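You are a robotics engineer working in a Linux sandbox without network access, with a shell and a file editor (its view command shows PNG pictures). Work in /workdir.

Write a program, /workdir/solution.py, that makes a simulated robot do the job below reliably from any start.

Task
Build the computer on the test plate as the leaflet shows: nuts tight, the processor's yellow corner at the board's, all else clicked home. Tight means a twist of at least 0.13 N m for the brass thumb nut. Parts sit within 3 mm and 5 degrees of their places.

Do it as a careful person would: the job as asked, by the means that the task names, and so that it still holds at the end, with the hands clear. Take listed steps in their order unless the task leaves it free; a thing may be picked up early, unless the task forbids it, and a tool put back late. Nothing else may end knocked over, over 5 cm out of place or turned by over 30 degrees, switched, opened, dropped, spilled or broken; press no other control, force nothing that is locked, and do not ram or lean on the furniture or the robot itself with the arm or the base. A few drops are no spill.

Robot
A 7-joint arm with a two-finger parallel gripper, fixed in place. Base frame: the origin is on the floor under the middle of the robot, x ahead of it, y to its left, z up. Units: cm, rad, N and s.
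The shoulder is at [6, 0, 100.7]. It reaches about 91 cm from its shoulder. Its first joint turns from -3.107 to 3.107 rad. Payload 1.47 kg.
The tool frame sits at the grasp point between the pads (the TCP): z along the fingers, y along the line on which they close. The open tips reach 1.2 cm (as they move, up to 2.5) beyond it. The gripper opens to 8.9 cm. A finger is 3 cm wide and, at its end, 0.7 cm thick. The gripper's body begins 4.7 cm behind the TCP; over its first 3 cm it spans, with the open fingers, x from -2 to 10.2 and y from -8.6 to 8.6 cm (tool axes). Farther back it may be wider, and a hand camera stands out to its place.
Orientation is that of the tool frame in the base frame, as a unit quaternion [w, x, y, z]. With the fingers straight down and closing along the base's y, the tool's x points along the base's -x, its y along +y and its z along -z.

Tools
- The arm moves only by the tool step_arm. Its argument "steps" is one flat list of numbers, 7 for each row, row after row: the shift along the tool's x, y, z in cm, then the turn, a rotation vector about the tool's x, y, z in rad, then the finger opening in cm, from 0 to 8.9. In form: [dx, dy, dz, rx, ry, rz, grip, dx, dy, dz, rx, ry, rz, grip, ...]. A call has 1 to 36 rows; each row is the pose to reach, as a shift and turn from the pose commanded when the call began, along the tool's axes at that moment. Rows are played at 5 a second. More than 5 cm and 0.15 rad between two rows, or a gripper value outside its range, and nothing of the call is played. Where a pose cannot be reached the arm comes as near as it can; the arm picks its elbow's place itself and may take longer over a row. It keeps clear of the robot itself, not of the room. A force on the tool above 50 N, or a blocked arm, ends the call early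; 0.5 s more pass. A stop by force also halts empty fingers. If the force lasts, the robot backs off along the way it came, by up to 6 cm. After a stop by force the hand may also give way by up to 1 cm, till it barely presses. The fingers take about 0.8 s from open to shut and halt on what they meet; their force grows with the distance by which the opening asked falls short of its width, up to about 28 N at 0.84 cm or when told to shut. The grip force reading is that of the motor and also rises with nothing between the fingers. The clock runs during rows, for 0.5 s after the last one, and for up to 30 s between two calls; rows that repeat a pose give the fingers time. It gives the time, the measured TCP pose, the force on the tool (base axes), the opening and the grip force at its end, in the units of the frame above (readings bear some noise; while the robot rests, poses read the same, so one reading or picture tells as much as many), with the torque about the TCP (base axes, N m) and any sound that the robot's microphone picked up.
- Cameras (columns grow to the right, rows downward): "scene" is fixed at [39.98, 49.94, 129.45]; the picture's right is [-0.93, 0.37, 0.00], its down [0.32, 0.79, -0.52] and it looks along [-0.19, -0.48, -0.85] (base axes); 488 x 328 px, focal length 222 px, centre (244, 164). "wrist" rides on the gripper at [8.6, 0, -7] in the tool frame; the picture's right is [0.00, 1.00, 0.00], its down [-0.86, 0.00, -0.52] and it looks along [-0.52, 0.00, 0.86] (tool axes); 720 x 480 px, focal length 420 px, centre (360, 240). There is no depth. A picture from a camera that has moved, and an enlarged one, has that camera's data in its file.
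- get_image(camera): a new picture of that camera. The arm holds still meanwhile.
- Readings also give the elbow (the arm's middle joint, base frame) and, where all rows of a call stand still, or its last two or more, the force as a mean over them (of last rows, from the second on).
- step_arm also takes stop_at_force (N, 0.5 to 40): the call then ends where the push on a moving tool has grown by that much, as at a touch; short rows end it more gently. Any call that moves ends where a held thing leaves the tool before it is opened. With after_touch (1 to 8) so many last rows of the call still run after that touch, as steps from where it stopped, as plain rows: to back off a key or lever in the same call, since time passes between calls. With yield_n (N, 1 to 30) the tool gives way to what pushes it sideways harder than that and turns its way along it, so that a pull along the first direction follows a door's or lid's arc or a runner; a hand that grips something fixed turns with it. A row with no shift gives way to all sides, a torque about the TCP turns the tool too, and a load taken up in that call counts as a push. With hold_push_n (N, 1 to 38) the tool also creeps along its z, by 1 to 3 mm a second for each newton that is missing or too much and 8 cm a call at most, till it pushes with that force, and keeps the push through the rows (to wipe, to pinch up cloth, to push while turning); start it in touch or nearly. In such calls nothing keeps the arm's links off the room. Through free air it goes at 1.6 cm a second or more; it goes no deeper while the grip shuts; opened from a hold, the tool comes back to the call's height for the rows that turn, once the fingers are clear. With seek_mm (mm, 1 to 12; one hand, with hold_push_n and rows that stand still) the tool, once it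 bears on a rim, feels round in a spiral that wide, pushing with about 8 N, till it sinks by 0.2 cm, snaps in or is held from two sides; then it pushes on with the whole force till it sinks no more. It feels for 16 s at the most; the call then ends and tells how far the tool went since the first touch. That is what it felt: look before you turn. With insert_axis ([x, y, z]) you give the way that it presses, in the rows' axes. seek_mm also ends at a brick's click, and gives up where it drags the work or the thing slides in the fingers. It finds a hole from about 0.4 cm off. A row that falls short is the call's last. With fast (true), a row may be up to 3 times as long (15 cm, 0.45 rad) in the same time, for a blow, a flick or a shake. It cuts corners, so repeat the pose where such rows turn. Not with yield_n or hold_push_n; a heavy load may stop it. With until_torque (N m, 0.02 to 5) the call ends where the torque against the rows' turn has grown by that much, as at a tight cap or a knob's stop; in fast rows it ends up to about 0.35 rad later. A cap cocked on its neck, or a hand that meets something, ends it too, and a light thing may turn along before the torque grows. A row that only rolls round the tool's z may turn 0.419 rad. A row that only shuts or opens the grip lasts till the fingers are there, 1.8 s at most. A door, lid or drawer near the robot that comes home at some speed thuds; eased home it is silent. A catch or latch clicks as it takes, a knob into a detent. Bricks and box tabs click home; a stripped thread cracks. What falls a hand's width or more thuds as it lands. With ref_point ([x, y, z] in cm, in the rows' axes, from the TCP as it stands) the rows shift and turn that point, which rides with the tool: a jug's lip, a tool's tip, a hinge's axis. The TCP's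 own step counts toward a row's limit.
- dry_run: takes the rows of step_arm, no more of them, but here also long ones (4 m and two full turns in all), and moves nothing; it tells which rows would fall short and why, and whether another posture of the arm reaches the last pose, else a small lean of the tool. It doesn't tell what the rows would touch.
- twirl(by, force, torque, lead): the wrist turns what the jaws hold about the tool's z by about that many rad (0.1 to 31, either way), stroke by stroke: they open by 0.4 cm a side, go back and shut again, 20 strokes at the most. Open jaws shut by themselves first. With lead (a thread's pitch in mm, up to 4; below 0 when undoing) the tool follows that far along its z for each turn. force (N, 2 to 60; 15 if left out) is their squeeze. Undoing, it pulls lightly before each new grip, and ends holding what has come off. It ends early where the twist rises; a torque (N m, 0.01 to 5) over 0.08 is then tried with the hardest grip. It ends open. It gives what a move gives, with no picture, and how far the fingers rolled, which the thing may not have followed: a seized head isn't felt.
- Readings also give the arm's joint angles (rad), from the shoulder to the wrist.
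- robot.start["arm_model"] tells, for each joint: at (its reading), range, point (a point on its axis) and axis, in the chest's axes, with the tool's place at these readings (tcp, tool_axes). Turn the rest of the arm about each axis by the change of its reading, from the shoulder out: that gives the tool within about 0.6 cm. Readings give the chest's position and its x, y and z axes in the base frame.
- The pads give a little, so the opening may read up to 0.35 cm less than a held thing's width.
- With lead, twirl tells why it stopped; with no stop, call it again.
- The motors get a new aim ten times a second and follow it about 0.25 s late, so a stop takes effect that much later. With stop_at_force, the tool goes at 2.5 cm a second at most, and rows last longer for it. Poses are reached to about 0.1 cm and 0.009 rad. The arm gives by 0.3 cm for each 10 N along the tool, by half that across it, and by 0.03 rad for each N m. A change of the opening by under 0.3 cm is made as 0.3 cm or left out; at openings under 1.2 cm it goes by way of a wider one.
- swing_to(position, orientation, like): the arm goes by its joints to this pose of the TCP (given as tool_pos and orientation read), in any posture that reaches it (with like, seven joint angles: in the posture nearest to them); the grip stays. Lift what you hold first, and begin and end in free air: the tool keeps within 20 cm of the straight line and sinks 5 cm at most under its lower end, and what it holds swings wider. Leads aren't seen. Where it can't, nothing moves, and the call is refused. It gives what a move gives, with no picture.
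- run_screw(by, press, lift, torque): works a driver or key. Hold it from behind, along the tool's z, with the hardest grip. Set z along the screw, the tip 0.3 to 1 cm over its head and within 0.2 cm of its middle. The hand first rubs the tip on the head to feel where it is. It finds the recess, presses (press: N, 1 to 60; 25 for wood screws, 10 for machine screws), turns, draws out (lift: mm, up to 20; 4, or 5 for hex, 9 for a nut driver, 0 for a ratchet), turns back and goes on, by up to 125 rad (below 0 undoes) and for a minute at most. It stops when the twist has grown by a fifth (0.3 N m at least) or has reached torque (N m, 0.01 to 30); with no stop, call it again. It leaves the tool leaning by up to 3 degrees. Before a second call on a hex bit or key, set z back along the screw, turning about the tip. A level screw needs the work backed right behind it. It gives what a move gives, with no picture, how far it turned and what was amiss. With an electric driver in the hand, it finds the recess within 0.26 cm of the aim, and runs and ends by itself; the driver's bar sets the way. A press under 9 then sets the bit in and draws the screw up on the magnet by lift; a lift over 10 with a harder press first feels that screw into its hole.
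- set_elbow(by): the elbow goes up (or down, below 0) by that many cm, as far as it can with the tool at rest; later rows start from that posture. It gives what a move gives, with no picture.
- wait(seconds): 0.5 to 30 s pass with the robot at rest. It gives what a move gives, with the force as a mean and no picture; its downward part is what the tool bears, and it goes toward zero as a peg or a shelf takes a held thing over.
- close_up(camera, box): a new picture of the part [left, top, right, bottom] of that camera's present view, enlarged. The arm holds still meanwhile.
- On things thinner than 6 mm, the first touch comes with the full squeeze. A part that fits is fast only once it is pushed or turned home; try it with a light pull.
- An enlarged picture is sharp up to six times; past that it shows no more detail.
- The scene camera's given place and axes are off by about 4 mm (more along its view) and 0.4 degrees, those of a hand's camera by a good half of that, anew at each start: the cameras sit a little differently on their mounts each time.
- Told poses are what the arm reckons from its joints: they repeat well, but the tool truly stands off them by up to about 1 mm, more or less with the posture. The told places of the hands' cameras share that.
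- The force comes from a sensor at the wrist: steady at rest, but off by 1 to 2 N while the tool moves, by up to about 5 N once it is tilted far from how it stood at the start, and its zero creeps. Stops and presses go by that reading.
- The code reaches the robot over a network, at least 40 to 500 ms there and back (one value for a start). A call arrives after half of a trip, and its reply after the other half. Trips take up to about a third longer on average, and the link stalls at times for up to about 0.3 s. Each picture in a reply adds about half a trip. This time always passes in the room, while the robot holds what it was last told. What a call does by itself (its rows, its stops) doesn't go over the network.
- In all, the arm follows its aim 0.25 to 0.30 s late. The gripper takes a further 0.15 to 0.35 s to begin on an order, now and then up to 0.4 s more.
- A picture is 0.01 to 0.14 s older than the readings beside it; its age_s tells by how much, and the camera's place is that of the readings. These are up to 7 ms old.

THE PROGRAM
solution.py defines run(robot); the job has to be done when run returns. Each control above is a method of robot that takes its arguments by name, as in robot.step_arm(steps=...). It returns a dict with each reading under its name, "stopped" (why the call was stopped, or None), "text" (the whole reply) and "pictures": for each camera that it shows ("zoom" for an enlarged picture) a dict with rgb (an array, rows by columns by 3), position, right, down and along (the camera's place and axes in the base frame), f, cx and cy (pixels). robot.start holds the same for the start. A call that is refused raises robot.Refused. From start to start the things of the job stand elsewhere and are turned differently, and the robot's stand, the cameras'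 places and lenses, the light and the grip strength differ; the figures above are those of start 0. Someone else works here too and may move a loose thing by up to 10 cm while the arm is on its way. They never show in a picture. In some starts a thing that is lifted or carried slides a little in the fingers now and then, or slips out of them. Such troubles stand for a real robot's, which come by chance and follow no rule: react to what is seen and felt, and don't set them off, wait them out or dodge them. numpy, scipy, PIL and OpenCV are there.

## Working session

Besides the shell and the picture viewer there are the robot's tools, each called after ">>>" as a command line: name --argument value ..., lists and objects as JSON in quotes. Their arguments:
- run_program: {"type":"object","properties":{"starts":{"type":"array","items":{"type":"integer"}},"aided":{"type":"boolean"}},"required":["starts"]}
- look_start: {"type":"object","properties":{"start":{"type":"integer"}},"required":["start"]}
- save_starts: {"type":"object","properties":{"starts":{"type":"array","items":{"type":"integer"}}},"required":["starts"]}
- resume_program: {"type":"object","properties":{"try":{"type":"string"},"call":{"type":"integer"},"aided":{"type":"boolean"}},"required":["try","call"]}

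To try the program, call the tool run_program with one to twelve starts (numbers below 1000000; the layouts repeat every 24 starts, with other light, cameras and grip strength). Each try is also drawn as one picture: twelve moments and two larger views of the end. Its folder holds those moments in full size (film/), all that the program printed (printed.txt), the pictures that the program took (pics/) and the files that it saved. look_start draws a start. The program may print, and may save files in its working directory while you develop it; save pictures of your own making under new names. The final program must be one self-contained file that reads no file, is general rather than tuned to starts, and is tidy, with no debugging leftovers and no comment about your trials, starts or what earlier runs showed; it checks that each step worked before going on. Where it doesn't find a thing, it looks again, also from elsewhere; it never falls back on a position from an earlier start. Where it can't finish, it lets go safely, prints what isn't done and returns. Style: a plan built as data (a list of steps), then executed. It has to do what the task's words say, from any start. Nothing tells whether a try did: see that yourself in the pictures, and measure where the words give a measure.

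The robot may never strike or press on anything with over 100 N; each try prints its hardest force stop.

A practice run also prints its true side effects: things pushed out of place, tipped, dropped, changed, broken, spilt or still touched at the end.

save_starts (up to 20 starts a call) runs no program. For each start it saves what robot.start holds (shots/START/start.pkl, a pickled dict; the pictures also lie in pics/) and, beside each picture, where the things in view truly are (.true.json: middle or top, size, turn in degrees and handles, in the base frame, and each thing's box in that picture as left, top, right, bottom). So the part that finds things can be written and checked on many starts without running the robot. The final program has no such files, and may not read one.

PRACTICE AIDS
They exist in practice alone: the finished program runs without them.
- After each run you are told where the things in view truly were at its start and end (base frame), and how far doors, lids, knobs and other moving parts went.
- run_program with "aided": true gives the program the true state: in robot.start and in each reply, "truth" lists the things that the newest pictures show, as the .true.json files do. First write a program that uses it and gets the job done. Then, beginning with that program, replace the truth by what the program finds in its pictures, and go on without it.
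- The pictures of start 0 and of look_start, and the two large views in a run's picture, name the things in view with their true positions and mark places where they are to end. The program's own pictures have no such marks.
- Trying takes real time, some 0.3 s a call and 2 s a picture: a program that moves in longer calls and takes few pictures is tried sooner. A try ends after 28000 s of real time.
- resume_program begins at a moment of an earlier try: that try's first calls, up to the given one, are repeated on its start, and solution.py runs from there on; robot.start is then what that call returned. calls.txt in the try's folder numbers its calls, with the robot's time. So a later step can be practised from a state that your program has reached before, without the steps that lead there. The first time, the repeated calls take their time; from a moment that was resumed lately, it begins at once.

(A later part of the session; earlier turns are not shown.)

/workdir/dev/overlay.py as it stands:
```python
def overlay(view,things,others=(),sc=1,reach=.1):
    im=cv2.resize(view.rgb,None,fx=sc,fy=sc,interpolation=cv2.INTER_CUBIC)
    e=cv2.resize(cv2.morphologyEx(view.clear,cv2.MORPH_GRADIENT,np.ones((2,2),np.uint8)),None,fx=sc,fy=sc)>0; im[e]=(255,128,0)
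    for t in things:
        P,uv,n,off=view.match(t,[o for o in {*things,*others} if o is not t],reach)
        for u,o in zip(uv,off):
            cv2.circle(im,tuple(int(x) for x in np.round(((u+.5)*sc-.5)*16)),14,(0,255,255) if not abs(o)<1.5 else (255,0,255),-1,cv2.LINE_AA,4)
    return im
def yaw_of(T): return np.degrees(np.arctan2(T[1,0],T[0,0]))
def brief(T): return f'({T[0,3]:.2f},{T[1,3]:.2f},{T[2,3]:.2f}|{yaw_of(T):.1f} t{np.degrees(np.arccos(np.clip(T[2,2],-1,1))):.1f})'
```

```bash
cd /workdir/dev; cat src/60_bench*
```

```text
# ------------------------------------------------------------------ the bench

# Camera stations for a look over the whole bench: bearing in degrees, height, tilt of the hand.
SURVEY = ([(turn, 129, 0.71) for turn in (58, 34, 10, -14, -38)] + [(turn, 117, 0.35) for turn in (-30, -7, 16, 39)])
LOOSE_PARTS = {**{f"{which} nut": NUT for which in ("first", "second", "third", "fourth")},
               "heat sink": SINK, "fan": FAN, "power module": MODULE}
SEEN = 0.42  # the least quality of fit at which a thing counts as seen


class Bench:
    """What is known of the things on the bench, and the moves and looks that rest on it."""

    def __init__(self, arm):
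        self.arm, self.things, self.mount = arm, {}, np.eye(4)
        self.level = 74.0  # a bench's usual height, until it has been touched
        self.clutter = np.zeros(MAP_CELLS, np.float32)  # the height of what is not part of the job
        self.ground = np.ones(MAP_CELLS, bool)          # where a small part could lie

    def terrain(self, left_out=None):
        standing = [thing for thing in self.things.values() if thing is not left_out and thing.host is not self.arm]
        return Terrain(standing, self.level, self.clutter)

    def held(self):
        return [thing for thing in self.things.values() if thing.host is self.arm]

    def travel(self, tool, grip=None):
        """Moves the hand, with what it holds, through free air."""
        arm = self.arm
        tips, body = hand_points(round(arm.gap, 1), round(max(arm.gap, grip or 0), 1))
        load = [place(thing.offset, skin(solid.min(axis=0), solid.max(axis=0), 1.5))
                for thing in self.held() for solid in thing.shape.solids[:4]]
        path = self.terrain().route(arm.polar, to_polar(tool), np.vstack([tips[::7], body[::2], *load]))
        arm.grip = arm.grip if grip is None else grip
        arm.follow(path, pace=2 if load else 3.5)
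        if np.linalg.norm(arm.pose[:3, 3] - tool[:3, 3]) > 1:
            raise Trouble("the arm did not get to where it was sent")

    def view(self):
        return View(self.arm.robot.get_image(camera="wrist")["pictures"]["wrist"], self.arm.gap, self.mount)

    def look_at(self, point, distance=22, roll=0.0):
        """Takes a picture of a point from above, where the shut fingers do not hide it."""
        tools, preference = [], []
        for tilt, extra in product((0.15, 0.35, 0.55, 0.75, 0.9), np.arange(-6, 7) * 0.4):
            frame = hand(bearing(point) + roll + extra, tilt)
            tools.append(pose(point - place(frame @ CAMERA, distance * unit(Z - 0.15 * Y))) @ frame)
            preference.append(3 * extra ** 2 + 25 * (tilt - 0.55) ** 2)
        self.travel(self.terrain().best(tools, 0, preference), grip=0)
        self.arm.square_up()
        self.arm.rest(1)
        return self.view()

    def survey(self):
        views = []
        for turn, height, tilt in SURVEY:
            frame = hand(np.radians(turn), tilt)
            station = SHOULDER * (1, 1, 0) + place(at(yaw=np.radians(turn)), (42, 0, height))
            self.travel(pose(station - place(frame, CAMERA[:3, 3])) @ frame, grip=0)
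            self.arm.square_up()
            self.arm.rest(1)
            views.append(self.view())
        return views

    def come_over(self, point, height, frames=None):
        """Brings the tips of the shut fingers to this height over a point."""
        frames = frames or [hand(heading, tilt) for heading in np.arange(16) * np.pi / 8 for tilt in TILTS[:11]]
        tools = [pose(point + 0.3 * Z - lowest_point(frame, 0)) @ frame for frame in frames]
        tool = pose((height - 0.3) * Z) @ (self.terrain().best(tools, 0) if len(tools) > 1 else tools[0])
        self.travel(pulled_in(pose(1.5 * Z) @ tool), grip=0)
        self.arm.settle(tool)

    def feel(self, point, doubt, frames=None):
        """Touches a point from above; gives by how much it lies higher than was thought."""
        self.come_over(point, doubt, frames)
        if not self.arm.probe(-2 * doubt * Z, 2.5, pace=0.12):
            raise Trouble("the fingers touched nothing")
        self.arm.rest()
        error = self.arm.pose[2, 3] + lowest_point(self.arm.pose, 0)[2] - point[2]
        self.arm.glide(pose(Z) @ self.arm.pose)
        trace('feel', error)
        return error

    def explore(self):
        """Finds everything, the bench's height, and how the camera truly sits on the hand."""
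        views = self.survey()
        for name, shape in (("parts holder", STOCKED_HOLDER), ("test plate", PLATE), ("motherboard", BOARD)):
            views += self.pick_out({name: shape}, views)
        holder, plate, board = self.things.values()
        for name, (shape, pocket) in POCKETS.items():
            self.things[name] = Thing(name, shape, holder.pose @ pocket, holder)
        self.map_clutter(views)
        rise = self.feel(place(plate.pose, PLATE.feel), 2) + plate.pose[2, 3] - self.level
        self.level += rise
        for thing, height in ((holder, HOLDER_TOP), (plate, 0), (board, REST_LEVEL)):
            thing.pose = pose(Z * (self.level + height - thing.pose[2, 3])) @ thing.pose
        near = [self.look_at(place(holder.pose, (5, -3, 0)), distance, roll)
                for distance, roll in ((24, -2.4), (30, -1.4), (20, 0), (30, 1.4), (24, 2.4))]
        for reach in (0.6, 0.3):
            fit([holder], near, [LYING], reach, calibrate=True)
        trace('mount', self.mount[:3, 3], turn_of(self.mount) * 1000, 'level', self.level)
        fit([plate, board], views, [LYING, LYING], 0.5)
        holder.shape = HOLDER
        self.pick_out(LOOSE_PARTS, views + near)
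        self.map_clutter(views)
        show('survey', views[1], list(self.things.values()))
        show('near', views[6], [])

    def map_clutter(self, views):
        """Whatever hides the bench's own colour, and is no thing of the job, stands in the way."""
        plate, size = self.things["test plate"], MAP_CELLS[::-1]
        around = place(plate.pose, [(x, y, 0) for x in range(-13, 14) for y in (-12, 12)])
        samples = [(view.channels(1.4)[index], view.clear[index] > 0)
                   for view in views for index in [view.index(view.project(around)[0])]]
        colour = np.median(np.vstack([values[clear] for values, clear in samples]), axis=0)
        square = np.array([(x, y, self.level) for x in (30, 70) for y in (-20, 20)])
        bare, shown, pale, open_to_view = np.zeros((4, *MAP_CELLS), bool)
        for view in views:
            free, layer = np.ones_like(view.clear), view.channels(1.4)
            for thing in self.things.values():
                for solid in thing.shape.solids:
                    outline = cv2.convexHull(view.project(place(thing.pose, solid))[0].astype(np.int32))
                    cv2.fillConvexPoly(free, outline, 0)
            free = view.clear * cv2.erode(free, np.ones((9, 9), np.uint8))
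            alike = np.linalg.norm((layer - colour)[..., 1:4], axis=2) < 0.45 * np.linalg.norm(colour[1:4])
            warp = cv2.getPerspectiveTransform(np.float32(view.project(square)[0]), np.float32(cells(square)))
            for total, mask in ((bare, free * alike), (shown, view.clear), (open_to_view, free),
                                (pale, free * (layer[..., 0] > colour[0] + 0.08))):
                total |= cv2.warpPerspective(mask, warp, size, flags=cv2.INTER_NEAREST) > 0
        other = cv2.morphologyEx(np.uint8(open_to_view & ~bare), cv2.MORPH_OPEN, np.ones((8, 8), np.uint8))
        large = cv2.morphologyEx(other | ~shown, cv2.MORPH_OPEN, np.ones((75, 75), np.uint8))
        tall = large & (cv2.blur(np.float32(pale | ~shown), (80, 80)) > 0.4)
        cv2.circle(tall, cells(SHOULDER).tolist(), 62 * MAP_SCALE, 0, -1)
        self.ground = large == 0
        self.clutter = np.maximum(np.float32(3.5) * other, 4 / MAP_SCALE * cv2.distanceTransform(tall, cv2.DIST_L2, 3))
        board = self.things["motherboard"]
        cv2.fillConvexPoly(self.clutter, cv2.convexHull(cells(place(board.pose, corners((-6, -6, 0), (6, 6, 0))))), 2.5)

    def supports(self, point=None):
        """The heights of what a small part might lie on at this point."""
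        if point is None:
            return [self.level]
        heights = [self.level] if read_map(self.ground, point) else []
        for name in ("parts holder", "test plate", "motherboard"):
            slab = self.things[name].shape.solids[0]
            inside = (slab.max(axis=0) - abs(place(inverse(self.things[name].pose), point)))[:2].min()
            if inside > -2:
                heights = (heights if inside < 3 else []) + [place(self.things[name].pose, slab)[:, 2].max()]
        return heights

    def pick_out(self, wanted, views):
        """Finds the wanted things in the views, or in further ones, which it gives."""
        further = []
        for name, shape in wanted.items():
            self.things.pop(name, None)
        for shape in dict.fromkeys(wanted.values()):
            names = [name for name in wanted if wanted[name] is shape]
            for attempt in range(3):
                for quality, thing in self.candidates(shape, views + further)[:len(names) + 2]:
                    if names and quality < SEEN + 0.2:
                        further.append(self.look_at(thing.centre, 22 + shape.radius, 0.5 * attempt))
                        quality = self.refit(thing, further[-1:], 1)
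                    trace('candidate', names[:1], quality, thing.pose)
                    if names and quality > SEEN + 0.08:
                        thing.name = names.pop(0)
                        self.things[thing.name] = thing
                if not names:
                    break
                further += self.survey()
            else:
                raise Trouble(f"the {names[0]} was not found")
        return further

    def candidates(self, shape, views):
        """Where the views may show this shape, apart from the things already known."""
        known = list(self.things.values())
        levels = {PLATE: [0], STOCKED_HOLDER: [0], BOARD: [REST_LEVEL - 0.16]}.get(shape)
        hits = detect(shape, views, self.supports if levels is None else lambda *_: np.add(self.level, levels),
                      known, self.doubt(shape))
        return [(quality, thing) for quality, thing in hits if quality > SEEN - 0.1
                and all(other.shape is not shape or apart(other.pose, thing.pose)[0] > 1.5 for other in known)]

    @staticmethod
    def doubt(shape):
        return LEANING if shape is MODULE else LYING

    def refit(self, thing, views, span, doubt=None):
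        others = [other for other in self.things.values() if other is not thing]
        quality = track(thing, views, span, span / max(thing.shape.radius, 4), doubt or self.doubt(thing.shape), others)
        trace('refit', thing.name, quality)
        show('refit', views[-1], [thing], others)
        return quality

    def find(self, name):
        """Looks at a thing where it was last seen, and searches for it if it is not there."""
        thing = self.things[name]
        before, middle = thing.pose, place(thing.pose, thing.shape.outline.mean(axis=0))
        rolls = (-0.9, 0.9, 0) if thing.shape is MODULE else (0,)
        views = [self.look_at(middle, 18 + thing.shape.radius, roll) for roll in rolls]
        if self.refit(thing, views, 1.2) > SEEN:
            return thing
        thing.pose = before
        trace('LOST', name)
        self.pick_out({name: thing.shape}, [self.look_at(middle, 36, roll) for roll in (-0.8, 0.8)])
        return self.things[name]

    def free_spots(self, near):
        """Two places in easy reach with bare bench around them."""
        terrain = self.terrain()
        free = self.ground & (self.clutter == 0) & (terrain.fat < self.level + 0.05)
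        room = cv2.distanceTransform(np.uint8(free), cv2.DIST_L2, 3) / MAP_SCALE
        points = np.array([(x, y, self.level) for x in range(20, 80, 2) for y in range(-60, 60, 2)])
        merit = (np.minimum(read_map(room, points), 7) - 0.12 * abs(np.linalg.norm(points[:, :2], axis=1) - 52)
                 - 0.03 * np.linalg.norm(points - near, axis=1) - 100 * (read_map(room, points) < 3.6))
        first = points[merit.argmax()]
        merit[np.linalg.norm(points - first, axis=1) < 10] -= 100
        return [spot for spot in (first, points[merit.argmax()]) if read_map(room, spot) >= 3.6]
```

```bash
cd /workdir/dev; cat src/70_job*; cat wrap.py build.py
```

```text
# ------------------------------------------------------------------ the job

# A part, what it goes on, its seat there, how far above the seat it can first touch, and how it is fixed.
Step = namedtuple("Step", "part host seat rim fasten")

NEAR = (2, 2, 0.1, 0.003, 0.003, 0.3)            # doubt about a host right under the camera
HELD = (0.15, 0.03, 0.04, 0.005, 0.015, 0.005)   # doubt about a part in the fingers, in the tool's axes
THREAD, PITCH, TIGHT = 0.49, 0.07, 0.16          # a nut's travel, its travel per turn, its twist in N m
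PUSH = 33                                        # newtons that any part needs at most to click home


class Job:
    def __init__(self, robot):
        self.arm = Arm(robot)
        self.bench = Bench(self.arm)
        self.done = []

    def carry_out(self):
        try:
            if not self.bench.things:
                self.bench.explore()
                keep(self)
            for step in PLAN[len(self.done):]:
                self.attempt(step)
                self.done.append(step.part)
                keep(self)
        except Trouble as trouble:
            trace('GAVE UP', trouble)
            print(f"Stopped: {trouble}. Not done:", ", ".join(step.part for step in PLAN[len(self.done):]))
        self.bench.look_at(self.bench.things["motherboard"].centre, 32)
        show('end', self.bench.view(), list(self.bench.things.values()))

    def attempt(self, step):
        for _ in range(1):
            self.install(step)

    def install(self, step):
        bench = self.bench
        for _ in range(4):
            if step.part == "motherboard":
                bench.find(step.host)
            part, host = bench.find(step.part), bench.things[step.host]
            goal = host.pose @ step.seat
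            move = plan_move(part, goal, self.stops(part, goal), bench.terrain(part))
            trace('move', to_polar(move.source @ move.grasp.frame), to_polar(move.target @ move.grasp.frame), move.grasp.width, move.final, move.stroke)
            self.take(part, move)
            if move.final or part.shape is BOARD:
                seat = inverse(host.pose) @ move.target
                self.line_up(part, host, seat, step.rim)
                step.fasten(self, part, host, seat, move)
            else:
                self.set_down(part, move)
            if move.final:
                return
        raise Trouble(f"the {step.part} could not be brought to its place")

    def stops(self, part, goal):
        """Poses in which a part can be left for a while."""
        if part.shape is BOARD:
            return [goal @ at(yaw=np.pi)]
        if part.shape in (MEMORY, DONGLE, CARD, CELL):
            return []
        return [pose(spot) @ at(yaw=yaw) @ part.shape.resting(up)
                for spot in self.bench.free_spots(part.centre) for up in part.shape.rests
                for yaw in np.arange(0, 2 * np.pi / (part.shape.symmetry if up @ Z else 1) - 0.01, np.pi / 6)]

    def take(self, part, move):
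        arm, bench, grasp = self.arm, self.bench, move.grasp
        part.pose = move.source
        tool = part.pose @ grasp.frame
        if part.pose[2, 2] > 0.99:
            part.pose = pose(Z * bench.feel(place(part.pose, part.shape.feel), 0.5, [pose(axes=tool[:3, :3])])) @ part.pose
        bench.travel(pulled_in(tool @ pose(-5 * Z)), grasp.opened)
        arm.rest(1)
        if bench.refit(part, [bench.view()], 0.6, LYING) < SEEN:
            raise Trouble(f"the {part.name} is no longer where it was")
        tool = part.pose @ grasp.frame
        clear = grasp.depth + 0.4
        bench.travel(pose(clear * Z) @ tool)
        arm.settle(pose(clear * Z) @ tool)
        if arm.probe((tool - arm.pose)[:3, 3] + 0.15 * Z, 4, pace=0.3):
            raise Trouble(f"the fingers met something on their way round the {part.name}")
        arm.settle(tool)
        arm.set_grip(0)
        trace('grip', arm.gap, grasp.width, (tool - arm.pose)[:3, 3], arm.force)
        if not -0.4 < arm.gap - grasp.width < 0.2:
            raise Trouble(f"the {part.name} is not between the fingers as it should be")
        miss = inverse(arm.pose) @ tool
        part.host, part.offset = arm, pose(miss[:3, 3] * (1, 0, 1)) @ spin(turn_of(miss) * Y) @ inverse(grasp.frame)
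        if arm.probe(1.3 * Z, 12, pace=0.3):
            raise Trouble(f"the {part.name} does not come up")

    def line_up(self, part, host, seat, rim):
        """Brings the held part just over its seat, going by pictures that show both."""
        arm, bench, gripped = self.arm, self.bench, part.offset

        def hovering(height):
            return pose((rim + height) * Z) @ host.pose @ seat @ inverse(part.offset)

        bench.travel(pulled_in(hovering(2)))
        arm.rest(1)
        for height in (0.6, 0.15):
            view = bench.view()
            trace('told', (view.tool - arm.pose)[:3, 3], turn_of(inverse(arm.pose) @ view.tool) * 1000)
            part.offset = gripped
            share = fit([part], [view], [HELD], 0.3, axes=arm.pose[:3, :3])[0]
            trace('held', part.name, share, place(part.offset, part.shape.mark.centre) - place(gripped, part.shape.mark.centre), turn_of(part.offset @ inverse(gripped)) * 1000, arm.gap)
            if part.shape is not BOARD and bench.refit(host.host or host, [view], 1, NEAR) < SEEN:
                raise Trouble(f"the {host.name} is no longer where it was")
            show('hover', view, [part, host], list(bench.things.values()))
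            arm.settle(hovering(height))
            trace('settled', (arm.pose - hovering(height))[:3, 3])

    def height(self, part, host, seat):
        return (inverse(host.pose @ seat) @ part.pose)[2, 3]

    def lower(self, part, host, seat):
        """Lowers the held part till it touches; gives how far above its seat that is."""
        touched = self.arm.probe(-(self.height(part, host, seat) + 0.4) * Z, 3, pace=0.1)
        self.arm.rest()
        trace('lowered', touched, (inverse(host.pose @ seat) @ part.pose)[:3, 3], self.arm.force)
        if not touched:
            raise Trouble(f"the {part.name} touched nothing")
        return self.height(part, host, seat)

    def release(self, part, host, grasp):
        self.arm.set_grip(grasp.opened)
        part.put_on(host)
        self.arm.glide(pose((grasp.depth + 0.6) * Z) @ self.arm.pose, 0.6)

    def set_down(self, part, move):
        arm = self.arm
        self.bench.travel(pose(1.5 * Z) @ move.target @ inverse(part.offset))
        arm.settle(pose(0.6 * Z) @ move.target @ inverse(part.offset))
        arm.probe(-1.2 * Z, 3, pace=0.1)
        self.release(part, None, move.grasp)

    def check_seat(self, part, host, seat, tolerance=0.2):
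        """Looks whether the part sits in its place."""
        arm, bench = self.arm, self.bench
        bench.travel(pulled_in(arm.pose @ pose(-4 * Z)), max(arm.grip, 5))
        arm.rest(1)
        view = bench.view()
        bench.refit(host.host or host, [view], 0.6, NEAR)
        part.pose = host.pose @ seat
        quality = bench.refit(part, [view], 0.4, LYING)
        miss = inverse(seat) @ part.offset
        trace('seated', part.name, quality, miss[:3, 3], turn_of(miss))

    def lay_board(self, board, plate, seat, move):
        self.lower(board, plate, seat)
        self.release(board, None, move.grasp)
        board.pose = plate.pose @ seat
        views = [self.bench.look_at(board.centre, 30, roll) for roll in (-0.8, 0.8)]
        self.bench.refit(board, views, 1, FREE_HEIGHT)
        self.bench.refit(plate, views, 1)
        miss = inverse(plate.pose @ seat) @ board.pose
        trace('board', miss[:3, 3], turn_of(miss))
        if np.linalg.norm(miss[:3, 3]) > 0.25:
            raise Trouble("the motherboard is not down on the studs")
        if move.final:
            plate.put_on(board)

    def lay_in(self, part, host, seat, move):
        self.lower(part, host, seat)
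        self.release(part, host, move.grasp)
        self.check_seat(part, host, seat)

    def press_in(self, part, host, seat, move):
        self.lower(part, host, seat)
        self.release(part, host, move.grasp)
        self.press(part, host, seat)
        self.check_seat(part, host, seat)

    def bear_down(self, travel):
        """Pushes straight down, allowing for the way the arm gives."""
        arm = self.arm
        axis = arm.pose[:3, 2]
        give = GIVE_ACROSS * Z + (GIVE_ALONG - GIVE_ACROSS) * axis * axis[2]
        arm.probe(-travel * Z - 1.3 * PUSH * give, PUSH, pace=0.12)
        trace('pushed', arm.stopped, arm.force, arm.snaps)
        self.ease_off()

    def ease_off(self):
        arm = self.arm
        arm.rest()
        if np.linalg.norm(arm.force) > 5:
            axis = arm.pose[:3, 2]
            give = GIVE_ACROSS * arm.force + (GIVE_ALONG - GIVE_ACROSS) * axis * (axis @ arm.force)
            arm.glide(pose(0.85 * give) @ arm.pose, 0.3)
            trace('eased', arm.force)

    def press(self, part, host, seat):
        self.bench.come_over(place(host.pose @ seat, part.shape.feel), part.pose[2, 3] - (host.pose @ seat)[2, 3] + 0.6)
        self.arm.probe(-2 * Z, 3)
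        self.bear_down(0.3)
        self.arm.glide(pose(1.5 * Z) @ self.arm.pose)

    def push_in(self, part, host, seat, move):
        arm, snaps = self.arm, self.arm.snaps
        self.bear_down(max(self.lower(part, host, seat), 0))
        trace('after push', (inverse(host.pose @ seat) @ part.pose)[:3, 3])
        if arm.snaps == snaps:
            arm.rest(8, hold_push_n=PUSH, seek_mm=3, insert_axis=(-arm.pose[2, :3]).tolist())
            self.ease_off()
            trace('after seek', (inverse(host.pose @ seat) @ part.pose)[:3, 3], arm.snaps - snaps)
        self.release(part, host, move.grasp)
        if arm.snaps == snaps:
            self.press(part, host, seat)
        self.check_seat(part, host, seat)

    def screw_on(self, nut, plate, seat, move):
        arm = self.arm
        if self.lower(nut, plate, seat) > THREAD + 0.18:
            arm.rest(8, hold_push_n=6, seek_mm=3, insert_axis=(-arm.pose[2, :3]).tolist())
            trace('after seek', (inverse(plate.pose @ seat) @ nut.pose)[:3, 3], arm.force)
            self.ease_off()
        if not -0.25 < self.height(nut, plate, seat) - THREAD < 0.2:
            raise Trouble(f"the {nut.name} did not slip onto its stud")
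        start, axis, total, stalls = arm.pose, nut.pose[:3, 3], 0, 0
        nut.put_on(plate)
        while stalls < 2:
            if total > 3 * np.pi * THREAD / PITCH:
                raise Trouble(f"the {nut.name} turns without getting tight")
            arm.set_grip(0)
            before = arm.force
            angle = self.turn(axis, -move.stroke, 0.08 if total < 7 else 0, until_torque=TIGHT)
            stalls = stalls + 1 if arm.stopped else 0
            total -= angle
            trace('stroke', angle, total, bool(arm.stopped), 'twist', (arm.torque + np.cross(arm.pose[:3, 3] - axis, arm.force) / 100)[2], before, arm.force, arm.gap)
            arm.set_grip(move.grasp.opened)
            if stalls < 2:
                self.turn(axis, -angle, 0)
                arm.settle(pose(-min(total * PITCH / (2 * np.pi), THREAD) * Z) @ start)
        self.release(nut, plate, move.grasp)
        self.check_seat(nut, plate, seat)

    def turn(self, axis, angle, push, **options):
        """Turns the hand about an upright axis, following the thread down; gives the angle reached."""
        arm = self.arm
        start, upright = arm.pose, arm.pose[2, 2] < -0.9995
        angles = angle * spaced(angle, 0.4 if upright else 0.14)[1:]
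        tools = [pose((min(a, 0) * PITCH / (2 * np.pi) - push) * Z) @ turned(start, a * Z, axis) for a in angles]
        arm.play(tools, fast=bool(upright), **options)
        return angle / 2 + wrap(np.arctan2(*(arm.pose @ inverse(start))[1::-1, 0]) - angle / 2)


PLAN = [
    Step("motherboard", "test plate", at(z=BOARD_LEVEL), 1.0, Job.lay_board),
    *[Step(name, "test plate", at(x, y, BOARD_LEVEL), STUD_TOP - BOARD_LEVEL, Job.screw_on)
      for name, (x, y) in zip(LOOSE_PARTS, STUDS)],
    Step("processor", "motherboard", at(0.5, 2, 0.36), 0.2, Job.lay_in),
    Step("coin cell", "motherboard", at(6, -1.3, 0.4), 0.2, Job.press_in),
    Step("heat sink", "motherboard", at(0.5, 2, 0.8), 0.95, Job.push_in),
    Step("fan", "motherboard", at(0.5, 2, 3.4), 0.45, Job.push_in),
    Step("second memory module", "motherboard", at(0, -4.3, 0.22), 0.95, Job.push_in),
    Step("first memory module", "motherboard", at(0, -6.8, 0.22), 0.95, Job.push_in),
    Step("dongle", "motherboard", at(6.2, 4.8, 0.42), 0.95, Job.push_in),
    Step("power module", "motherboard", at(9.2, 1.5, 0.2), 0.95, Job.push_in),
    Step("graphics card", "motherboard", at(-7.2, 1.2, 0.22), 0.55, Job.push_in),
]


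def run(robot):
    Job(robot).carry_out()

# ================= DEV WRAPPER =================
import pickle, time, traceback
np.set_printoptions(precision=2, suppress=True, linewidth=200)
class Proxy:
    def __init__(s, robot):
        s.r=robot; s.n=CALL0; s.Refused=robot.Refused; s.start=robot.start; s.t=0; s.truth={}; s.last=None; s.pics=0
        if 'tool_pos' not in s.start: s.start=robot.wait(seconds=.5); s.n+=1
    def __getattr__(s, name):
        def call(**kw):
            r=getattr(s.r,name)(**kw); s.n+=1; s.t=r.get('time',s.t); s.last=r
            if name=='get_image': s.seen=r.get('truth',[]); s.pics+=1
            else:
                ex=[l[:160] for l in r['text'].split('\n') if l and not l.startswith(('chest','elbow','joint','time','tool_pos','orient','ft_','wrist_','finger_','grasp_','mean'))]
                o={k:v for k,v in kw.items() if k not in('steps','position','orientation','like')}
                CALLS.write(f"{s.n} {s.t} {name} n={len(kw.get('steps',[]))//7} {o} p={r['tool_pos']} F={r.get('mean force',r['ft_force'])} T={r['wrist_torque']} g={r['finger_gap']}/{r['grasp_force']} q={np.array(r['joint angles'])} {ex}\n"); CALLS.flush()
                if any(('heard' in e or 'short' in e or 'left' in e) for e in ex): trace('   !',[e[:110] for e in ex])
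            return r
        return call
def trace(*a):
    LOG.write(f'[{PX.n} {PX.t:.0f}] '+' '.join(f'{x:.3f}' if isinstance(x,(float,np.floating)) else brief(x) if getattr(x,'shape',0)==(4,4) else str(x) for x in a)+'\n'); LOG.flush()
TRUE={'plate':'test plate','board':'motherboard','nut':'thumb nut','processor':'processor','cell':'coin cell','sink':'heat sink','fan':'processor fan','memory':'memory','dongle':'dongle','power':'power module','card':'graphics'}
def truth_of(t):
    k=[v for k,v in TRUE.items() if k in t.name]
    c=place(t.pose,(t.shape.outline.min(0)+t.shape.outline.max(0))/2)
    L=[x for x in getattr(PX,'seen',[]) if k and (x['name'].endswith(k[-1]) or k[-1] in('memory','graphics') and k[-1] in x['name'])]
    if not L: return ''
    x=min(L,key=lambda x:np.linalg.norm(np.array(x['centre'])-c))
    return f" true-est={np.array(x['centre'])-c} yaw={x.get('yaw')} tilt={x.get('tilt')}"
def show(tag,view,things,others=()):
    cv2.imwrite(f'v{PX.n:04d}_{tag}.jpg',overlay(view,things,others)[...,::-1],[cv2.IMWRITE_JPEG_QUALITY,88])
    for t in things: trace('   see',tag,t.name,t.pose,truth_of(t))
def keep(job):
    S=dict(level=job.bench.level,mount=job.bench.mount,clutter=job.bench.clutter.astype(np.float16),done=job.done,grip=job.arm.grip,
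           things=[(t.name,[k for k,v in globals().items() if v is t.shape][0],t.pose,t.host.name if isinstance(t.host,Thing) else None) for t in job.bench.things.values()])
    import gzip; pickle.dump(S,gzip.open(f'state{PX.n:04d}.pkl','wb',1)); trace('STATE',PX.n,len(job.done))
def restore(job,path):
    import gzip; S=pickle.load(gzip.open(path)); b=job.bench; b.level=S['level']; b.mount[:]=S['mount']; b.clutter=S['clutter'].astype(np.float32); job.done=S['done']; job.arm.grip=S['grip']
    for n,sh,p,h in S['things']: b.things[n]=Thing(n,globals()[sh],p)
    for n,sh,p,h in S['things']:
        if h: b.things[n].put_on(b.things[h])
real_run=globals().get('run')
def run(robot):
    global PX,LOG,CALLS
    LOG=open('log.txt','w'); CALLS=open('mycalls.txt','w'); PX=Proxy(robot); t0=time.process_time()
    try: main(PX)
    except Exception: trace(traceback.format_exc()); print(traceback.format_exc()[-700:])
    trace('END cpu',time.process_time()-t0,'pics',PX.pics); print('end',PX.t)
def main(robot): real_run(robot)
"""build.py final | dev [extra.py] [resume=RUN:CALL]"""
import sys,glob,re
src=''.join(open(f).read() for f in sorted(glob.glob('/workdir/dev/src/*.py')))
if sys.argv[1]=='final':
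    out=''.join(l for l in src.splitlines(True) if not re.match(r'\s*(trace|show|keep)\(',l))
else:
    out=src+open('/workdir/dev/overlay.py').read()+'CALL0=0\n'+open('/workdir/dev/wrap.py').read()
    for a in sys.argv[2:]:
        if a.startswith('resume='):
            run,call=a[7:].split(':'); d=sorted(glob.glob(f'/workdir/runs/{run}*'))[-1]
            out+=f'CALL0={call}\nSTATE="{d}/state{int(call):04d}.pkl"\ndef main(robot):\n    job=Job(robot); restore(job,STATE); job.carry_out()\n'
        else: out+=open('/workdir/dev/'+a).read()
compile(out,'s','exec'); open('/workdir/solution.py','w').write(out); print(len(out.splitlines()),'lines')
```

```bash
cd /workdir/runs; sed -n 1,200p 019_start10/log.txt | cut -c1-230 | grep -v stroke
```

```text
[28 33] candidate ['parts holder'] 0.690 (60.06,3.40,74.79|-95.3 t0.0)
[28 33] candidate ['test plate'] 0.839 (51.39,30.06,74.00|-88.4 t0.0)
[28 33] candidate ['motherboard'] 0.875 (56.08,57.81,76.66|-94.3 t0.0)
[35 63] feel -0.141
[53 94] mount [0.01 0.16 0.26] [0.46 1.15 0.33] level 73.859
[53 94] candidate ['first nut'] 0.926 (33.37,32.03,73.85|-4.8 t0.0)
[53 94] candidate ['second nut'] 0.917 (36.20,35.88,73.85|-1.0 t0.0)
[53 94] candidate ['third nut'] 0.904 (35.44,20.02,73.85|-5.6 t0.0)
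[53 94] candidate ['fourth nut'] 0.866 (46.83,11.18,73.88|5.8 t0.0)
[53 94] candidate [] 0.502 (60.51,25.00,73.86|-5.7 t0.0)
[53 94] candidate [] 0.362 (54.90,12.10,73.86|-27.5 t0.0)
[57 111] refit  0.548
[57 111]    see refit  (36.40,8.84,73.86|69.5 t0.0) 
[57 111] candidate ['heat sink'] 0.548 (36.40,8.84,73.86|69.5 t0.0)
[57 111] candidate ['fan'] 0.815 (35.45,-7.77,73.87|-20.4 t0.0)
[57 111] candidate [] 0.400 (61.51,61.99,76.53|9.3 t0.0)
[57 111] candidate [] 0.394 (63.53,53.91,76.53|-47.5 t0.0)
[57 111] candidate ['power module'] 0.672 (46.69,-0.55,74.50|-20.0 t89.2)
[57 111] candidate [] 0.606 (60.79,26.65,73.03|2.8 t7.0)
[57 111] candidate [] 0.560 (60.64,29.78,73.81|2.3 t9.0)
[57 111]    see survey parts holder (59.83,3.34,74.66|-95.2 t0.1) 
[57 111]    see survey test plate (51.26,29.91,73.84|-88.6 t0.1)  true-est=[0.04 0.09 0.21] yaw=-89.0 tilt=0
[57 111]    see survey motherboard (56.01,57.59,76.52|-94.3 t0.0)  true-est=[-0.01  0.01  0.17] yaw=-94.0 tilt=0
[57 111]    see survey processor (53.65,-3.93,75.67|-95.2 t0.1)  true-est=[0.15 0.03 0.12] yaw=-95.0 tilt=0
[57 111]    see survey coin cell (59.63,-4.47,75.66|-95.2 t0.1) 
[57 111]    see survey first memory module (53.95,7.09,74.67|-95.2 t0.1)  true-est=[0.05 0.11 0.13] yaw=-95.0 tilt=0
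[57 111]    see survey second memory module (57.93,6.73,74.67|-95.2 t0.1)  true-est=[0.07 0.07 0.13] yaw=-95.0 tilt=0
[57 111]    see survey dongle (65.30,-4.99,74.65|-95.2 t0.1) 
[57 111]    see survey graphics card (66.30,5.97,74.65|174.8 t0.1)  true-est=[0.12 0.09 0.15] yaw=175.0 tilt=0
[57 111]    see survey first nut (33.37,32.03,73.85|-4.8 t0.0)  true-est=[ 0.13 -0.03  0.11] yaw=-98.0 tilt=0
[57 111]    see survey second nut (36.20,35.88,73.85|-1.0 t0.0)  true-est=[0.1  0.02 0.11] yaw=-144.0 tilt=0
[57 111]    see survey third nut (35.44,20.02,73.85|-5.6 t0.0)  true-est=[0.06 0.08 0.11] yaw=-39.0 tilt=0
[57 111]    see survey fourth nut (46.83,11.18,73.88|5.8 t0.0)  true-est=[-11.33   8.92   0.08] yaw=-39.0 tilt=0
[57 111]    see survey heat sink (36.40,8.84,73.86|69.5 t0.0)  true-est=[0.09 0.06 0.14] yaw=70.0 tilt=0
[57 111]    see survey fan (35.45,-7.77,73.87|-20.4 t0.0)  true-est=[0.15 0.07 0.08] yaw=-21.0 tilt=0
[57 111]    see survey power module (46.69,-0.55,74.50|-20.0 t89.2)  true-est=[0.08 0.03 0.07] yaw=29.0 tilt=90
[57 111] STATE 57 0
[61 134] refit test plate 0.850
[61 134]    see refit test plate (51.22,29.90,73.84|-88.6 t0.0)  true-est=[0.08 0.1  0.21] yaw=-89.0 tilt=0
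[64 139] refit motherboard 0.864
[64 139]    see refit motherboard (55.89,57.52,76.53|-94.3 t0.0)  true-est=[0.11 0.08 0.17] yaw=-94.0 tilt=0
[64 139] plan motherboard to 0 cost 0.278 0.383 ahead 0.000 direct 0.661
[64 139] move [72.96  0.92 79.26  0.11 -0.18  0.58] [49.59  0.64 78.73  0.17 -0.12  0.95] 3.280 True 0.000
[71 148] feel 0.188
[74 151] refit motherboard 0.884
[74 151]    see refit motherboard (55.88,57.47,76.69|-94.4 t0.1)  true-est=[0.12 0.14 0.  ] yaw=-94.0 tilt=0
[83 161] grip 3.180 3.280 [-0.05 -0.03  0.03] [ 0.63 -0.15  0.5 ]
[87 169] told [-0.1  -0.06  0.03] [ 1.29 -0.92  2.9 ]
[87 169] held motherboard 0.648 [-0.08 -0.05  0.  ] [ 0.43 -7.12 -1.18] 3.180
[87 169]    see hover motherboard (51.10,29.89,79.02|-88.4 t0.5)  true-est=[-0.    0.1  -0.02] yaw=-89.0 tilt=0
[87 169]    see hover test plate (51.22,29.90,73.84|-88.6 t0.0)  true-est=[0.08 0.1  0.21] yaw=-89.0 tilt=0
[90 172] settled [0.02 0.01 0.02]
[91 172] told [-0.11 -0.04 -0.01] [1.27 1.35 1.23]
[91 172] held motherboard 0.638 [-0.05 -0.06 -0.  ] [ 0.1  -8.07 -2.36] 3.180
[91 172]    see hover motherboard (51.22,29.91,77.61|-88.7 t0.2)  true-est=[ 0.07  0.09 -0.01] yaw=-89.0 tilt=0
[91 172]    see hover test plate (51.22,29.90,73.84|-88.6 t0.0)  true-est=[0.08 0.1  0.21] yaw=-89.0 tilt=0
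[94 175] settled [-0.04  0.01 -0.09]
[96 177] lowered True [-0.02 -0.03  1.01] [ 1.16 -1.03 -3.6 ]
[104 190] refit motherboard 0.895
[104 190]    see refit motherboard (51.15,29.96,76.18|-88.6 t0.1)  true-est=[0.15 0.04 0.02] yaw=-89.0 tilt=0
[104 190] refit test plate 0.707
[104 190]    see refit test plate (51.21,29.87,73.80|-88.6 t0.1)  true-est=[0.09 0.13 0.25] yaw=-89.0 tilt=0
[104 190] board [-0.09 -0.05  0.21] [-0.  0. -0.]
[104 190] STATE 104 1
[108 195] refit first nut 0.795
[108 195]    see refit first nut (33.30,31.97,73.85|-4.8 t0.0)  true-est=[0.2  0.03 0.11] yaw=-98.0 tilt=0
[108 195] plan first nut to 0 cost 0.001 1.908 ahead 0.000 direct 1.909
[108 195] move [42.04  0.86 77.11  0.   -0.    0.1 ] [57.71  0.36 79.24 -0.   -0.    2.54] 1.860 True 4.974
[115 205] feel 0.156
[118 207] refit first nut 0.864
[118 207]    see refit first nut (33.35,31.97,74.01|-120.5 t0.0)  true-est=[ 0.15  0.03 -0.05] yaw=-98.0 tilt=0
[127 218] grip 1.850 1.860 [ 0.   -0.02  0.08] [-0.15 -0.06  0.07]
[132 228] told [-0.09 -0.06 -0.02] [-0.92  2.21  0.19]
[132 228] held first nut 0.932 [ 0.17 -0.06  0.01] [ 1.16 -1.96 -0.  ] 1.850
[132 228] refit motherboard 0.653
[132 228]    see refit motherboard (51.23,29.95,76.15|-88.6 t0.1)  true-est=[0.07 0.05 0.05] yaw=-89.0 tilt=0
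[132 228]    see hover first nut (59.80,20.47,78.80|-13.9 t0.4)  true-est=[0.1  0.03 0.06] yaw=8.0 tilt=0
[132 228]    see hover test plate (51.29,29.87,73.77|-88.6 t0.1)  true-est=[0.02 0.13 0.28] yaw=-89.0 tilt=0
[135 232] settled [0.02 0.03 0.03]
[136 232] told [-0.1  -0.06 -0.02] [-1.47  2.43  0.2 ]
[136 232] held first nut 0.953 [ 0.18 -0.06  0.01] [ 1.07 -0.29 -0.01] 1.850
[136 232] refit motherboard 0.644
[136 232]    see refit motherboard (51.23,29.95,76.15|-88.5 t0.1)  true-est=[0.07 0.05 0.05] yaw=-89.0 tilt=0
[136 232]    see hover first nut (60.03,20.63,77.40|-13.4 t0.3)  true-est=[0.07 0.08 0.06] yaw=9.0 tilt=1
[136 232]    see hover test plate (51.29,29.87,73.77|-88.5 t0.1)  true-est=[0.01 0.13 0.28] yaw=-89.0 tilt=0
[139 235] settled [-0.01 -0.   -0.01]
[141 237] lowered True [-0.06 -0.01  0.67] [-0.15  0.05  0.3 ]
[142 244] after seek [-0.06 -0.01  0.65] [-1.07  0.14  5.95]
[205 351] refit motherboard 0.610
[205 351]    see refit motherboard (51.19,29.90,76.16|-88.8 t0.2)  true-est=[0.01 0.1  0.04] yaw=-89.0 tilt=0
[205 351] refit first nut 0.822
[205 351]    see refit first nut (60.08,20.46,75.93|-14.3 t0.2)  true-est=[-0.08  0.14  0.23] yaw=-28.0 tilt=0
[205 351] seated first nut 0.822 [ 0.14 -0.    0.  ] [-0.   -0.   -0.01]
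[205 351] STATE 205 2
[209 359] refit second nut 0.801
[209 359]    see refit second nut (36.17,35.83,73.86|-0.5 t0.0)  true-est=[0.13 0.07 0.1 ] yaw=-144.0 tilt=0
[209 359] plan second nut to 0 cost 0.001 1.902 ahead 0.000 direct 1.903
[209 359] move [46.84  0.87 77.12  0.   -0.   -0.09] [66.52  0.64 79.23  0.   -0.    2.53] 1.860 True 4.974
[215 369] feel 0.162
[218 372] refit second nut 0.855
[218 372]    see refit second nut (36.17,35.83,74.02|-128.2 t0.0)  true-est=[ 0.13  0.07 -0.06] yaw=-144.0 tilt=0
[227 383] grip 1.780 1.860 [-0.06 -0.07  0.  ] [-0.06 -0.15  0.55]
[232 394] told [-0.09 -0.04 -0.04] [0.74 1.83 2.12]
[232 394] held second nut 0.976 [ 0.24 -0.03  0.03] [ 0.9  -5.54 -0.03] 1.780
[232 394] refit motherboard 0.673
[232 394]    see refit motherboard (51.18,29.93,76.15|-88.8 t0.2)  true-est=[0.02 0.08 0.05] yaw=-89.0 tilt=0
[232 394]    see hover second nut (59.28,39.45,78.77|1.0 t0.4)  true-est=[ 0.13  0.05 -0.01] yaw=-14.0 tilt=0
[232 394]    see hover test plate (51.23,29.85,73.77|-88.8 t0.1)  true-est=[0.07 0.06 0.28] yaw=-89.0 tilt=0
[235 397] settled [-0.05  0.02  0.01]
[236 397] told [-0.09 -0.04 -0.  ] [1.25 1.94 2.11]
[236 397] held second nut 0.951 [ 0.22 -0.03  0.02] [ 0.93 -4.38 -0.03] 1.780
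[236 397] refit motherboard 0.660
[236 397]    see refit motherboard (51.19,29.95,76.17|-88.8 t0.2)  true-est=[0.01 0.05 0.02] yaw=-89.0 tilt=0
[236 397]    see hover second nut (59.48,39.55,77.42|1.0 t0.4)  true-est=[0.12 0.05 0.04] yaw=-14.0 tilt=1
[236 397]    see hover test plate (51.24,29.87,73.80|-88.8 t0.1)  true-est=[0.06 0.03 0.25] yaw=-89.0 tilt=0
[239 400] settled [-0.03 -0.04 -0.03]
[241 403] lowered True [-0.04 -0.02  0.62] [ 0.24  0.39 -1.88]
[303 509] refit motherboard 0.669
[303 509]    see refit motherboard (51.17,29.93,76.15|-88.9 t0.2)  true-est=[0.03 0.08 0.04] yaw=-89.0 tilt=0
[303 509] refit second nut 0.789
[303 509]    see refit second nut (59.65,39.50,75.95|1.0 t0.1)  true-est=[-0.05  0.1   0.21] yaw=-50.0 tilt=0
[303 509] seated second nut 0.789 [ 0.12 -0.01  0.  ] [-0. -0. -0.]
[303 509] STATE 303 3
[308 518] refit third nut 0.775
[308 518]    see refit third nut (35.39,20.02,73.86|-5.6 t0.0)  true-est=[0.11 0.08 0.1 ] yaw=-39.0 tilt=0
[308 518] plan third nut to 0 cost 0.724 3.552 ahead 0.000 direct 4.276
[308 518] move [35.39  0.6  77.69  0.01 -0.14  0.09] [42.11  0.5  79.76  0.14  0.04  1.88] 1.860 True 2.618
[314 528] feel 0.179
[317 530] refit third nut 0.899
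[317 530]    see refit third nut (35.41,20.01,74.04|-147.2 t0.0)  true-est=[ 0.09  0.09 -0.08] yaw=-39.0 tilt=0
[326 541] grip 1.780 1.860 [ 0.04 -0.05  0.05] [ 0.06 -0.37  0.47]
[331 550] told [-0.04 -0.08 -0.  ] [-1.35  1.06  2.05]
[331 550] held third nut 0.902 [ 0.12 -0.06  0.  ] [ 1.49 -1.21  0.2 ] 1.780
[331 550] refit motherboard 0.686
[331 550]    see refit motherboard (51.22,29.87,76.12|-89.0 t0.3)  true-est=[-0.03  0.14  0.08] yaw=-89.0 tilt=0
[331 550]    see hover third nut (42.74,20.24,78.74|-43.8 t0.1)  true-est=[ 0.06  0.06 -0.08] yaw=63.0 tilt=0
[331 550]    see hover test plate (51.27,29.79,73.74|-89.0 t0.2)  true-est=[0.03 0.12 0.31] yaw=-89.0 tilt=0
[334 554] settled [ 0.06  0.03 -0.02]
[335 554] told [-0.1  -0.05  0.01] [1.79 0.59 1.2 ]
[335 554] held third nut 0.902 [ 0.18 -0.09  0.01] [ 2.45 -4.85  0.33] 1.780
[335 554] refit motherboard 0.667
[335 554]    see refit motherboard (51.19,29.88,76.12|-89.0 t0.3)  true-est=[-0.    0.13  0.07] yaw=-89.0 tilt=0
[335 554]    see hover third nut (42.95,20.20,77.32|-43.8 t0.3)  true-est=[ 0.05  0.   -0.06] yaw=63.0 tilt=1
[335 554]    see hover test plate (51.24,29.80,73.75|-89.0 t0.2)  true-est=[0.06 0.11 0.3 ] yaw=-89.0 tilt=0
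[338 557] settled [-0.02  0.02  0.07]
[340 559] lowered True [-0.04  0.01  0.86] [ 0.4  -0.14 -0.63]
[341 564] after seek [-0.05 -0.01  0.79] [-0.68 -0.58  5.43]
[342 565] GAVE UP the third nut did not slip onto its stud
[348 575]    see end parts holder (59.83,3.34,74.66|-95.2 t0.1) 
[348 575]    see end test plate (51.24,29.80,73.75|-89.0 t0.2)  true-est=[0.06 0.11 0.3 ] yaw=-89.0 tilt=0
[348 575]    see end motherboard (51.19,29.88,76.12|-89.0 t0.3)  true-est=[-0.    0.13  0.07] yaw=-89.0 tilt=0
[348 575]    see end processor (53.65,-3.93,75.67|-95.2 t0.1)  true-est=[0.15 0.03 0.12] yaw=-95.0 tilt=0
[348 575]    see end coin cell (59.63,-4.47,75.66|-95.2 t0.1) 
[348 575]    see end first memory module (53.95,7.09,74.67|-95.2 t0.1)  true-est=[0.05 0.11 0.13] yaw=-95.0 tilt=0
[348 575]    see end second memory module (57.93,6.73,74.67|-95.2 t0.1)  true-est=[0.07 0.07 0.13] yaw=-95.0 tilt=0
[348 575]    see end dongle (65.30,-4.99,74.65|-95.2 t0.1) 
[348 575]    see end graphics card (66.30,5.97,74.65|174.8 t0.1)  true-est=[0.12 0.09 0.15] yaw=175.0 tilt=0
[348 575]    see end first nut (60.05,20.40,75.86|-14.5 t0.2)  true-est=[-0.05  0.2   0.3 ] yaw=-28.0 tilt=0
[348 575]    see end second nut (59.70,39.43,75.91|0.9 t0.2)  true-est=[-0.1   0.17  0.25] yaw=-50.0 tilt=0
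[348 575]    see end third nut (45.54,26.32,93.95|-146.6 t23.2)  true-est=[-0.   -0.09 -0.11] yaw=-41.0 tilt=23
[348 575]    see end fourth nut (46.83,11.18,73.88|5.8 t0.0)  true-est=[0.07 0.02 0.08] yaw=87.0 tilt=0
[348 575]    see end heat sink (36.40,8.84,73.86|69.5 t0.0)  true-est=[0.09 0.06 0.14] yaw=70.0 tilt=0
[348 575]    see end fan (35.45,-7.77,73.87|-20.4 t0.0)  true-est=[0.15 0.07 0.08] yaw=-21.0 tilt=0
[348 575]    see end power module (46.69,-0.55,74.50|-20.0 t89.2)  true-est=[0.08 0.03 0.07] yaw=29.0 tilt=90
[348 575] END cpu 60.967 pics 38
```

```bash
cd /workdir/runs; tail -22 019_start5/log.txt | cut -c1-230; tail -8 019_start5/mycalls.txt | cut -c1-400
```

```text
[216 366] refit second nut 0.887
[216 366]    see refit second nut (39.57,28.86,74.03|-127.4 t0.0)  true-est=[-0.07  0.04 -0.07] yaw=104.0 tilt=0
[225 378] grip 1.840 1.860 [-0.07 -0.01  0.05] [ 0.14 -0.77 -0.36]
[227 385]    ! ['out of reach, approached as far as the arm can: row 19 (row 19: joint 1 at its end (1 is at the shoulder); sho']
[227 385] GAVE UP the arm did not get to where it was sent
[232 394]    see end parts holder (62.90,0.76,74.66|-86.8 t0.1) 
[232 394]    see end test plate (59.16,27.18,73.86|-96.2 t0.1)  true-est=[-0.05  0.02  0.19] yaw=-97.0 tilt=0
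[232 394]    see end motherboard (59.18,27.19,76.16|-96.2 t0.1)  true-est=[-0.08  0.12  0.03] yaw=-96.0 tilt=0
[232 394]    see end processor (57.85,-7.33,75.67|-86.8 t0.1)  true-est=[-0.05  0.03  0.12] yaw=-87.0 tilt=0
[232 394]    see end coin cell (63.84,-7.00,75.66|-86.8 t0.1) 
[232 394]    see end first memory module (56.53,3.61,74.67|-86.8 t0.1)  true-est=[-0.04 -0.01  0.13] yaw=-87.0 tilt=0
[232 394]    see end second memory module (60.53,3.83,74.66|-86.8 t0.1)  true-est=[-0.03 -0.03  0.14] yaw=-87.0 tilt=0
[232 394]    see end dongle (69.53,-6.68,74.65|-86.8 t0.1) 
[232 394]    see end graphics card (68.91,4.30,74.65|-176.8 t0.1)  true-est=[ 0.   -0.08  0.15] yaw=-177.0 tilt=0
[232 394]    see end first nut (66.66,16.77,76.03|-24.3 t0.1)  true-est=[-0.16  0.03  0.13] yaw=170.0 tilt=0
[232 394]    see end second nut (52.83,23.89,94.12|-152.3 t19.4)  true-est=[-0.02 -0.03 -0.1 ] yaw=80.0 tilt=19
[232 394]    see end third nut (44.71,24.15,73.85|-1.8 t0.0)  true-est=[ 7.79 -0.45 20.11] yaw=80.0 tilt=19
[232 394]    see end fourth nut (35.99,14.37,73.85|6.4 t0.0)  true-est=[16.51  9.33 20.11] yaw=80.0 tilt=19
[232 394]    see end heat sink (42.10,12.18,73.86|86.6 t0.0)  true-est=[-0.1   0.02  0.14] yaw=-94.0 tilt=0
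[232 394]    see end fan (38.10,1.98,73.83|-0.8 t0.0)  true-est=[-0.1   0.02  0.12] yaw=-1.0 tilt=0
[232 394]    see end power module (44.18,-0.95,74.55|169.3 t88.8)  true-est=[-0.02  0.08  0.02] yaw=156.0 tilt=90
[232 394] END cpu 67.296 pics 32
223 375.0 step_arm n=2 {} p=[39.43, 28.57, 77.52] F=[0.1, -0.7, -0.3] T=[0.11, 0.02, 0.02] g=2.87/0.1 q=[ 2.73 -0.41 -2.15  2.48 -0.85  0.35  0.38] []
224 376.0 step_arm n=2 {} p=[39.48, 28.66, 77.5] F=[0.1, -0.6, -0.3] T=[0.11, 0.03, 0.02] g=2.87/0.0 q=[ 2.74 -0.41 -2.15  2.47 -0.85  0.35  0.39] []
225 377.6 step_arm n=2 {} p=[39.48, 28.65, 77.49] F=[0.14, -0.77, -0.36] T=[0.13, 0.03, 0.02] g=1.84/27.3 q=[ 2.74 -0.41 -2.15  2.47 -0.85  0.35  0.39] []
226 379.4 step_arm n=6 {'stop_at_force': 12} p=[39.43, 28.71, 78.8] F=[0.1, -0.6, -0.7] T=[0.11, 0.03, 0.01] g=1.84/28.0 q=[ 2.68 -0.37 -2.08  2.48 -0.76  0.36  0.33] []
227 384.8 step_arm n=20 {} p=[67.53, 34.94, 82.73] F=[0.3, -0.6, -0.6] T=[0.12, 0.05, 0.01] g=1.84/28.5 q=[ 3.06 -1.47 -1.59  0.96 -1.32  1.47 -0.85] ['out of reach, approached as far as the arm can: row 19 (row 19: joint 1 at its end (1 is at the shoulder); short by 0.6 cm and 0.0 rad)']
228 390.1 step_arm n=19 {} p=[51.6, 23.24, 97.33] F=[0.7, -0.6, -1.6] T=[0.13, 0.02, 0.04] g=1.84/27.3 q=[ 2.09 -1.22 -1.24  2.29 -1.51  1.22  0.9 ] []
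229 393.0 swing_to n=0 {} p=[51.64, 23.26, 97.28] F=[0.9, -0.8, -1.7] T=[0.17, 0.04, 0.07] g=1.84/27.9 q=[ 0.47 -0.15 -0.    2.42  0.    0.33 -0.01] []
230 393.8 step_arm n=1 {} p=[51.62, 23.27, 97.31] F=[0.76, -0.7, -1.36] T=[0.14, 0.04, 0.05] g=1.84/27.9 q=[ 0.47 -0.15 -0.    2.42  0.    0.33 -0.01] []
```

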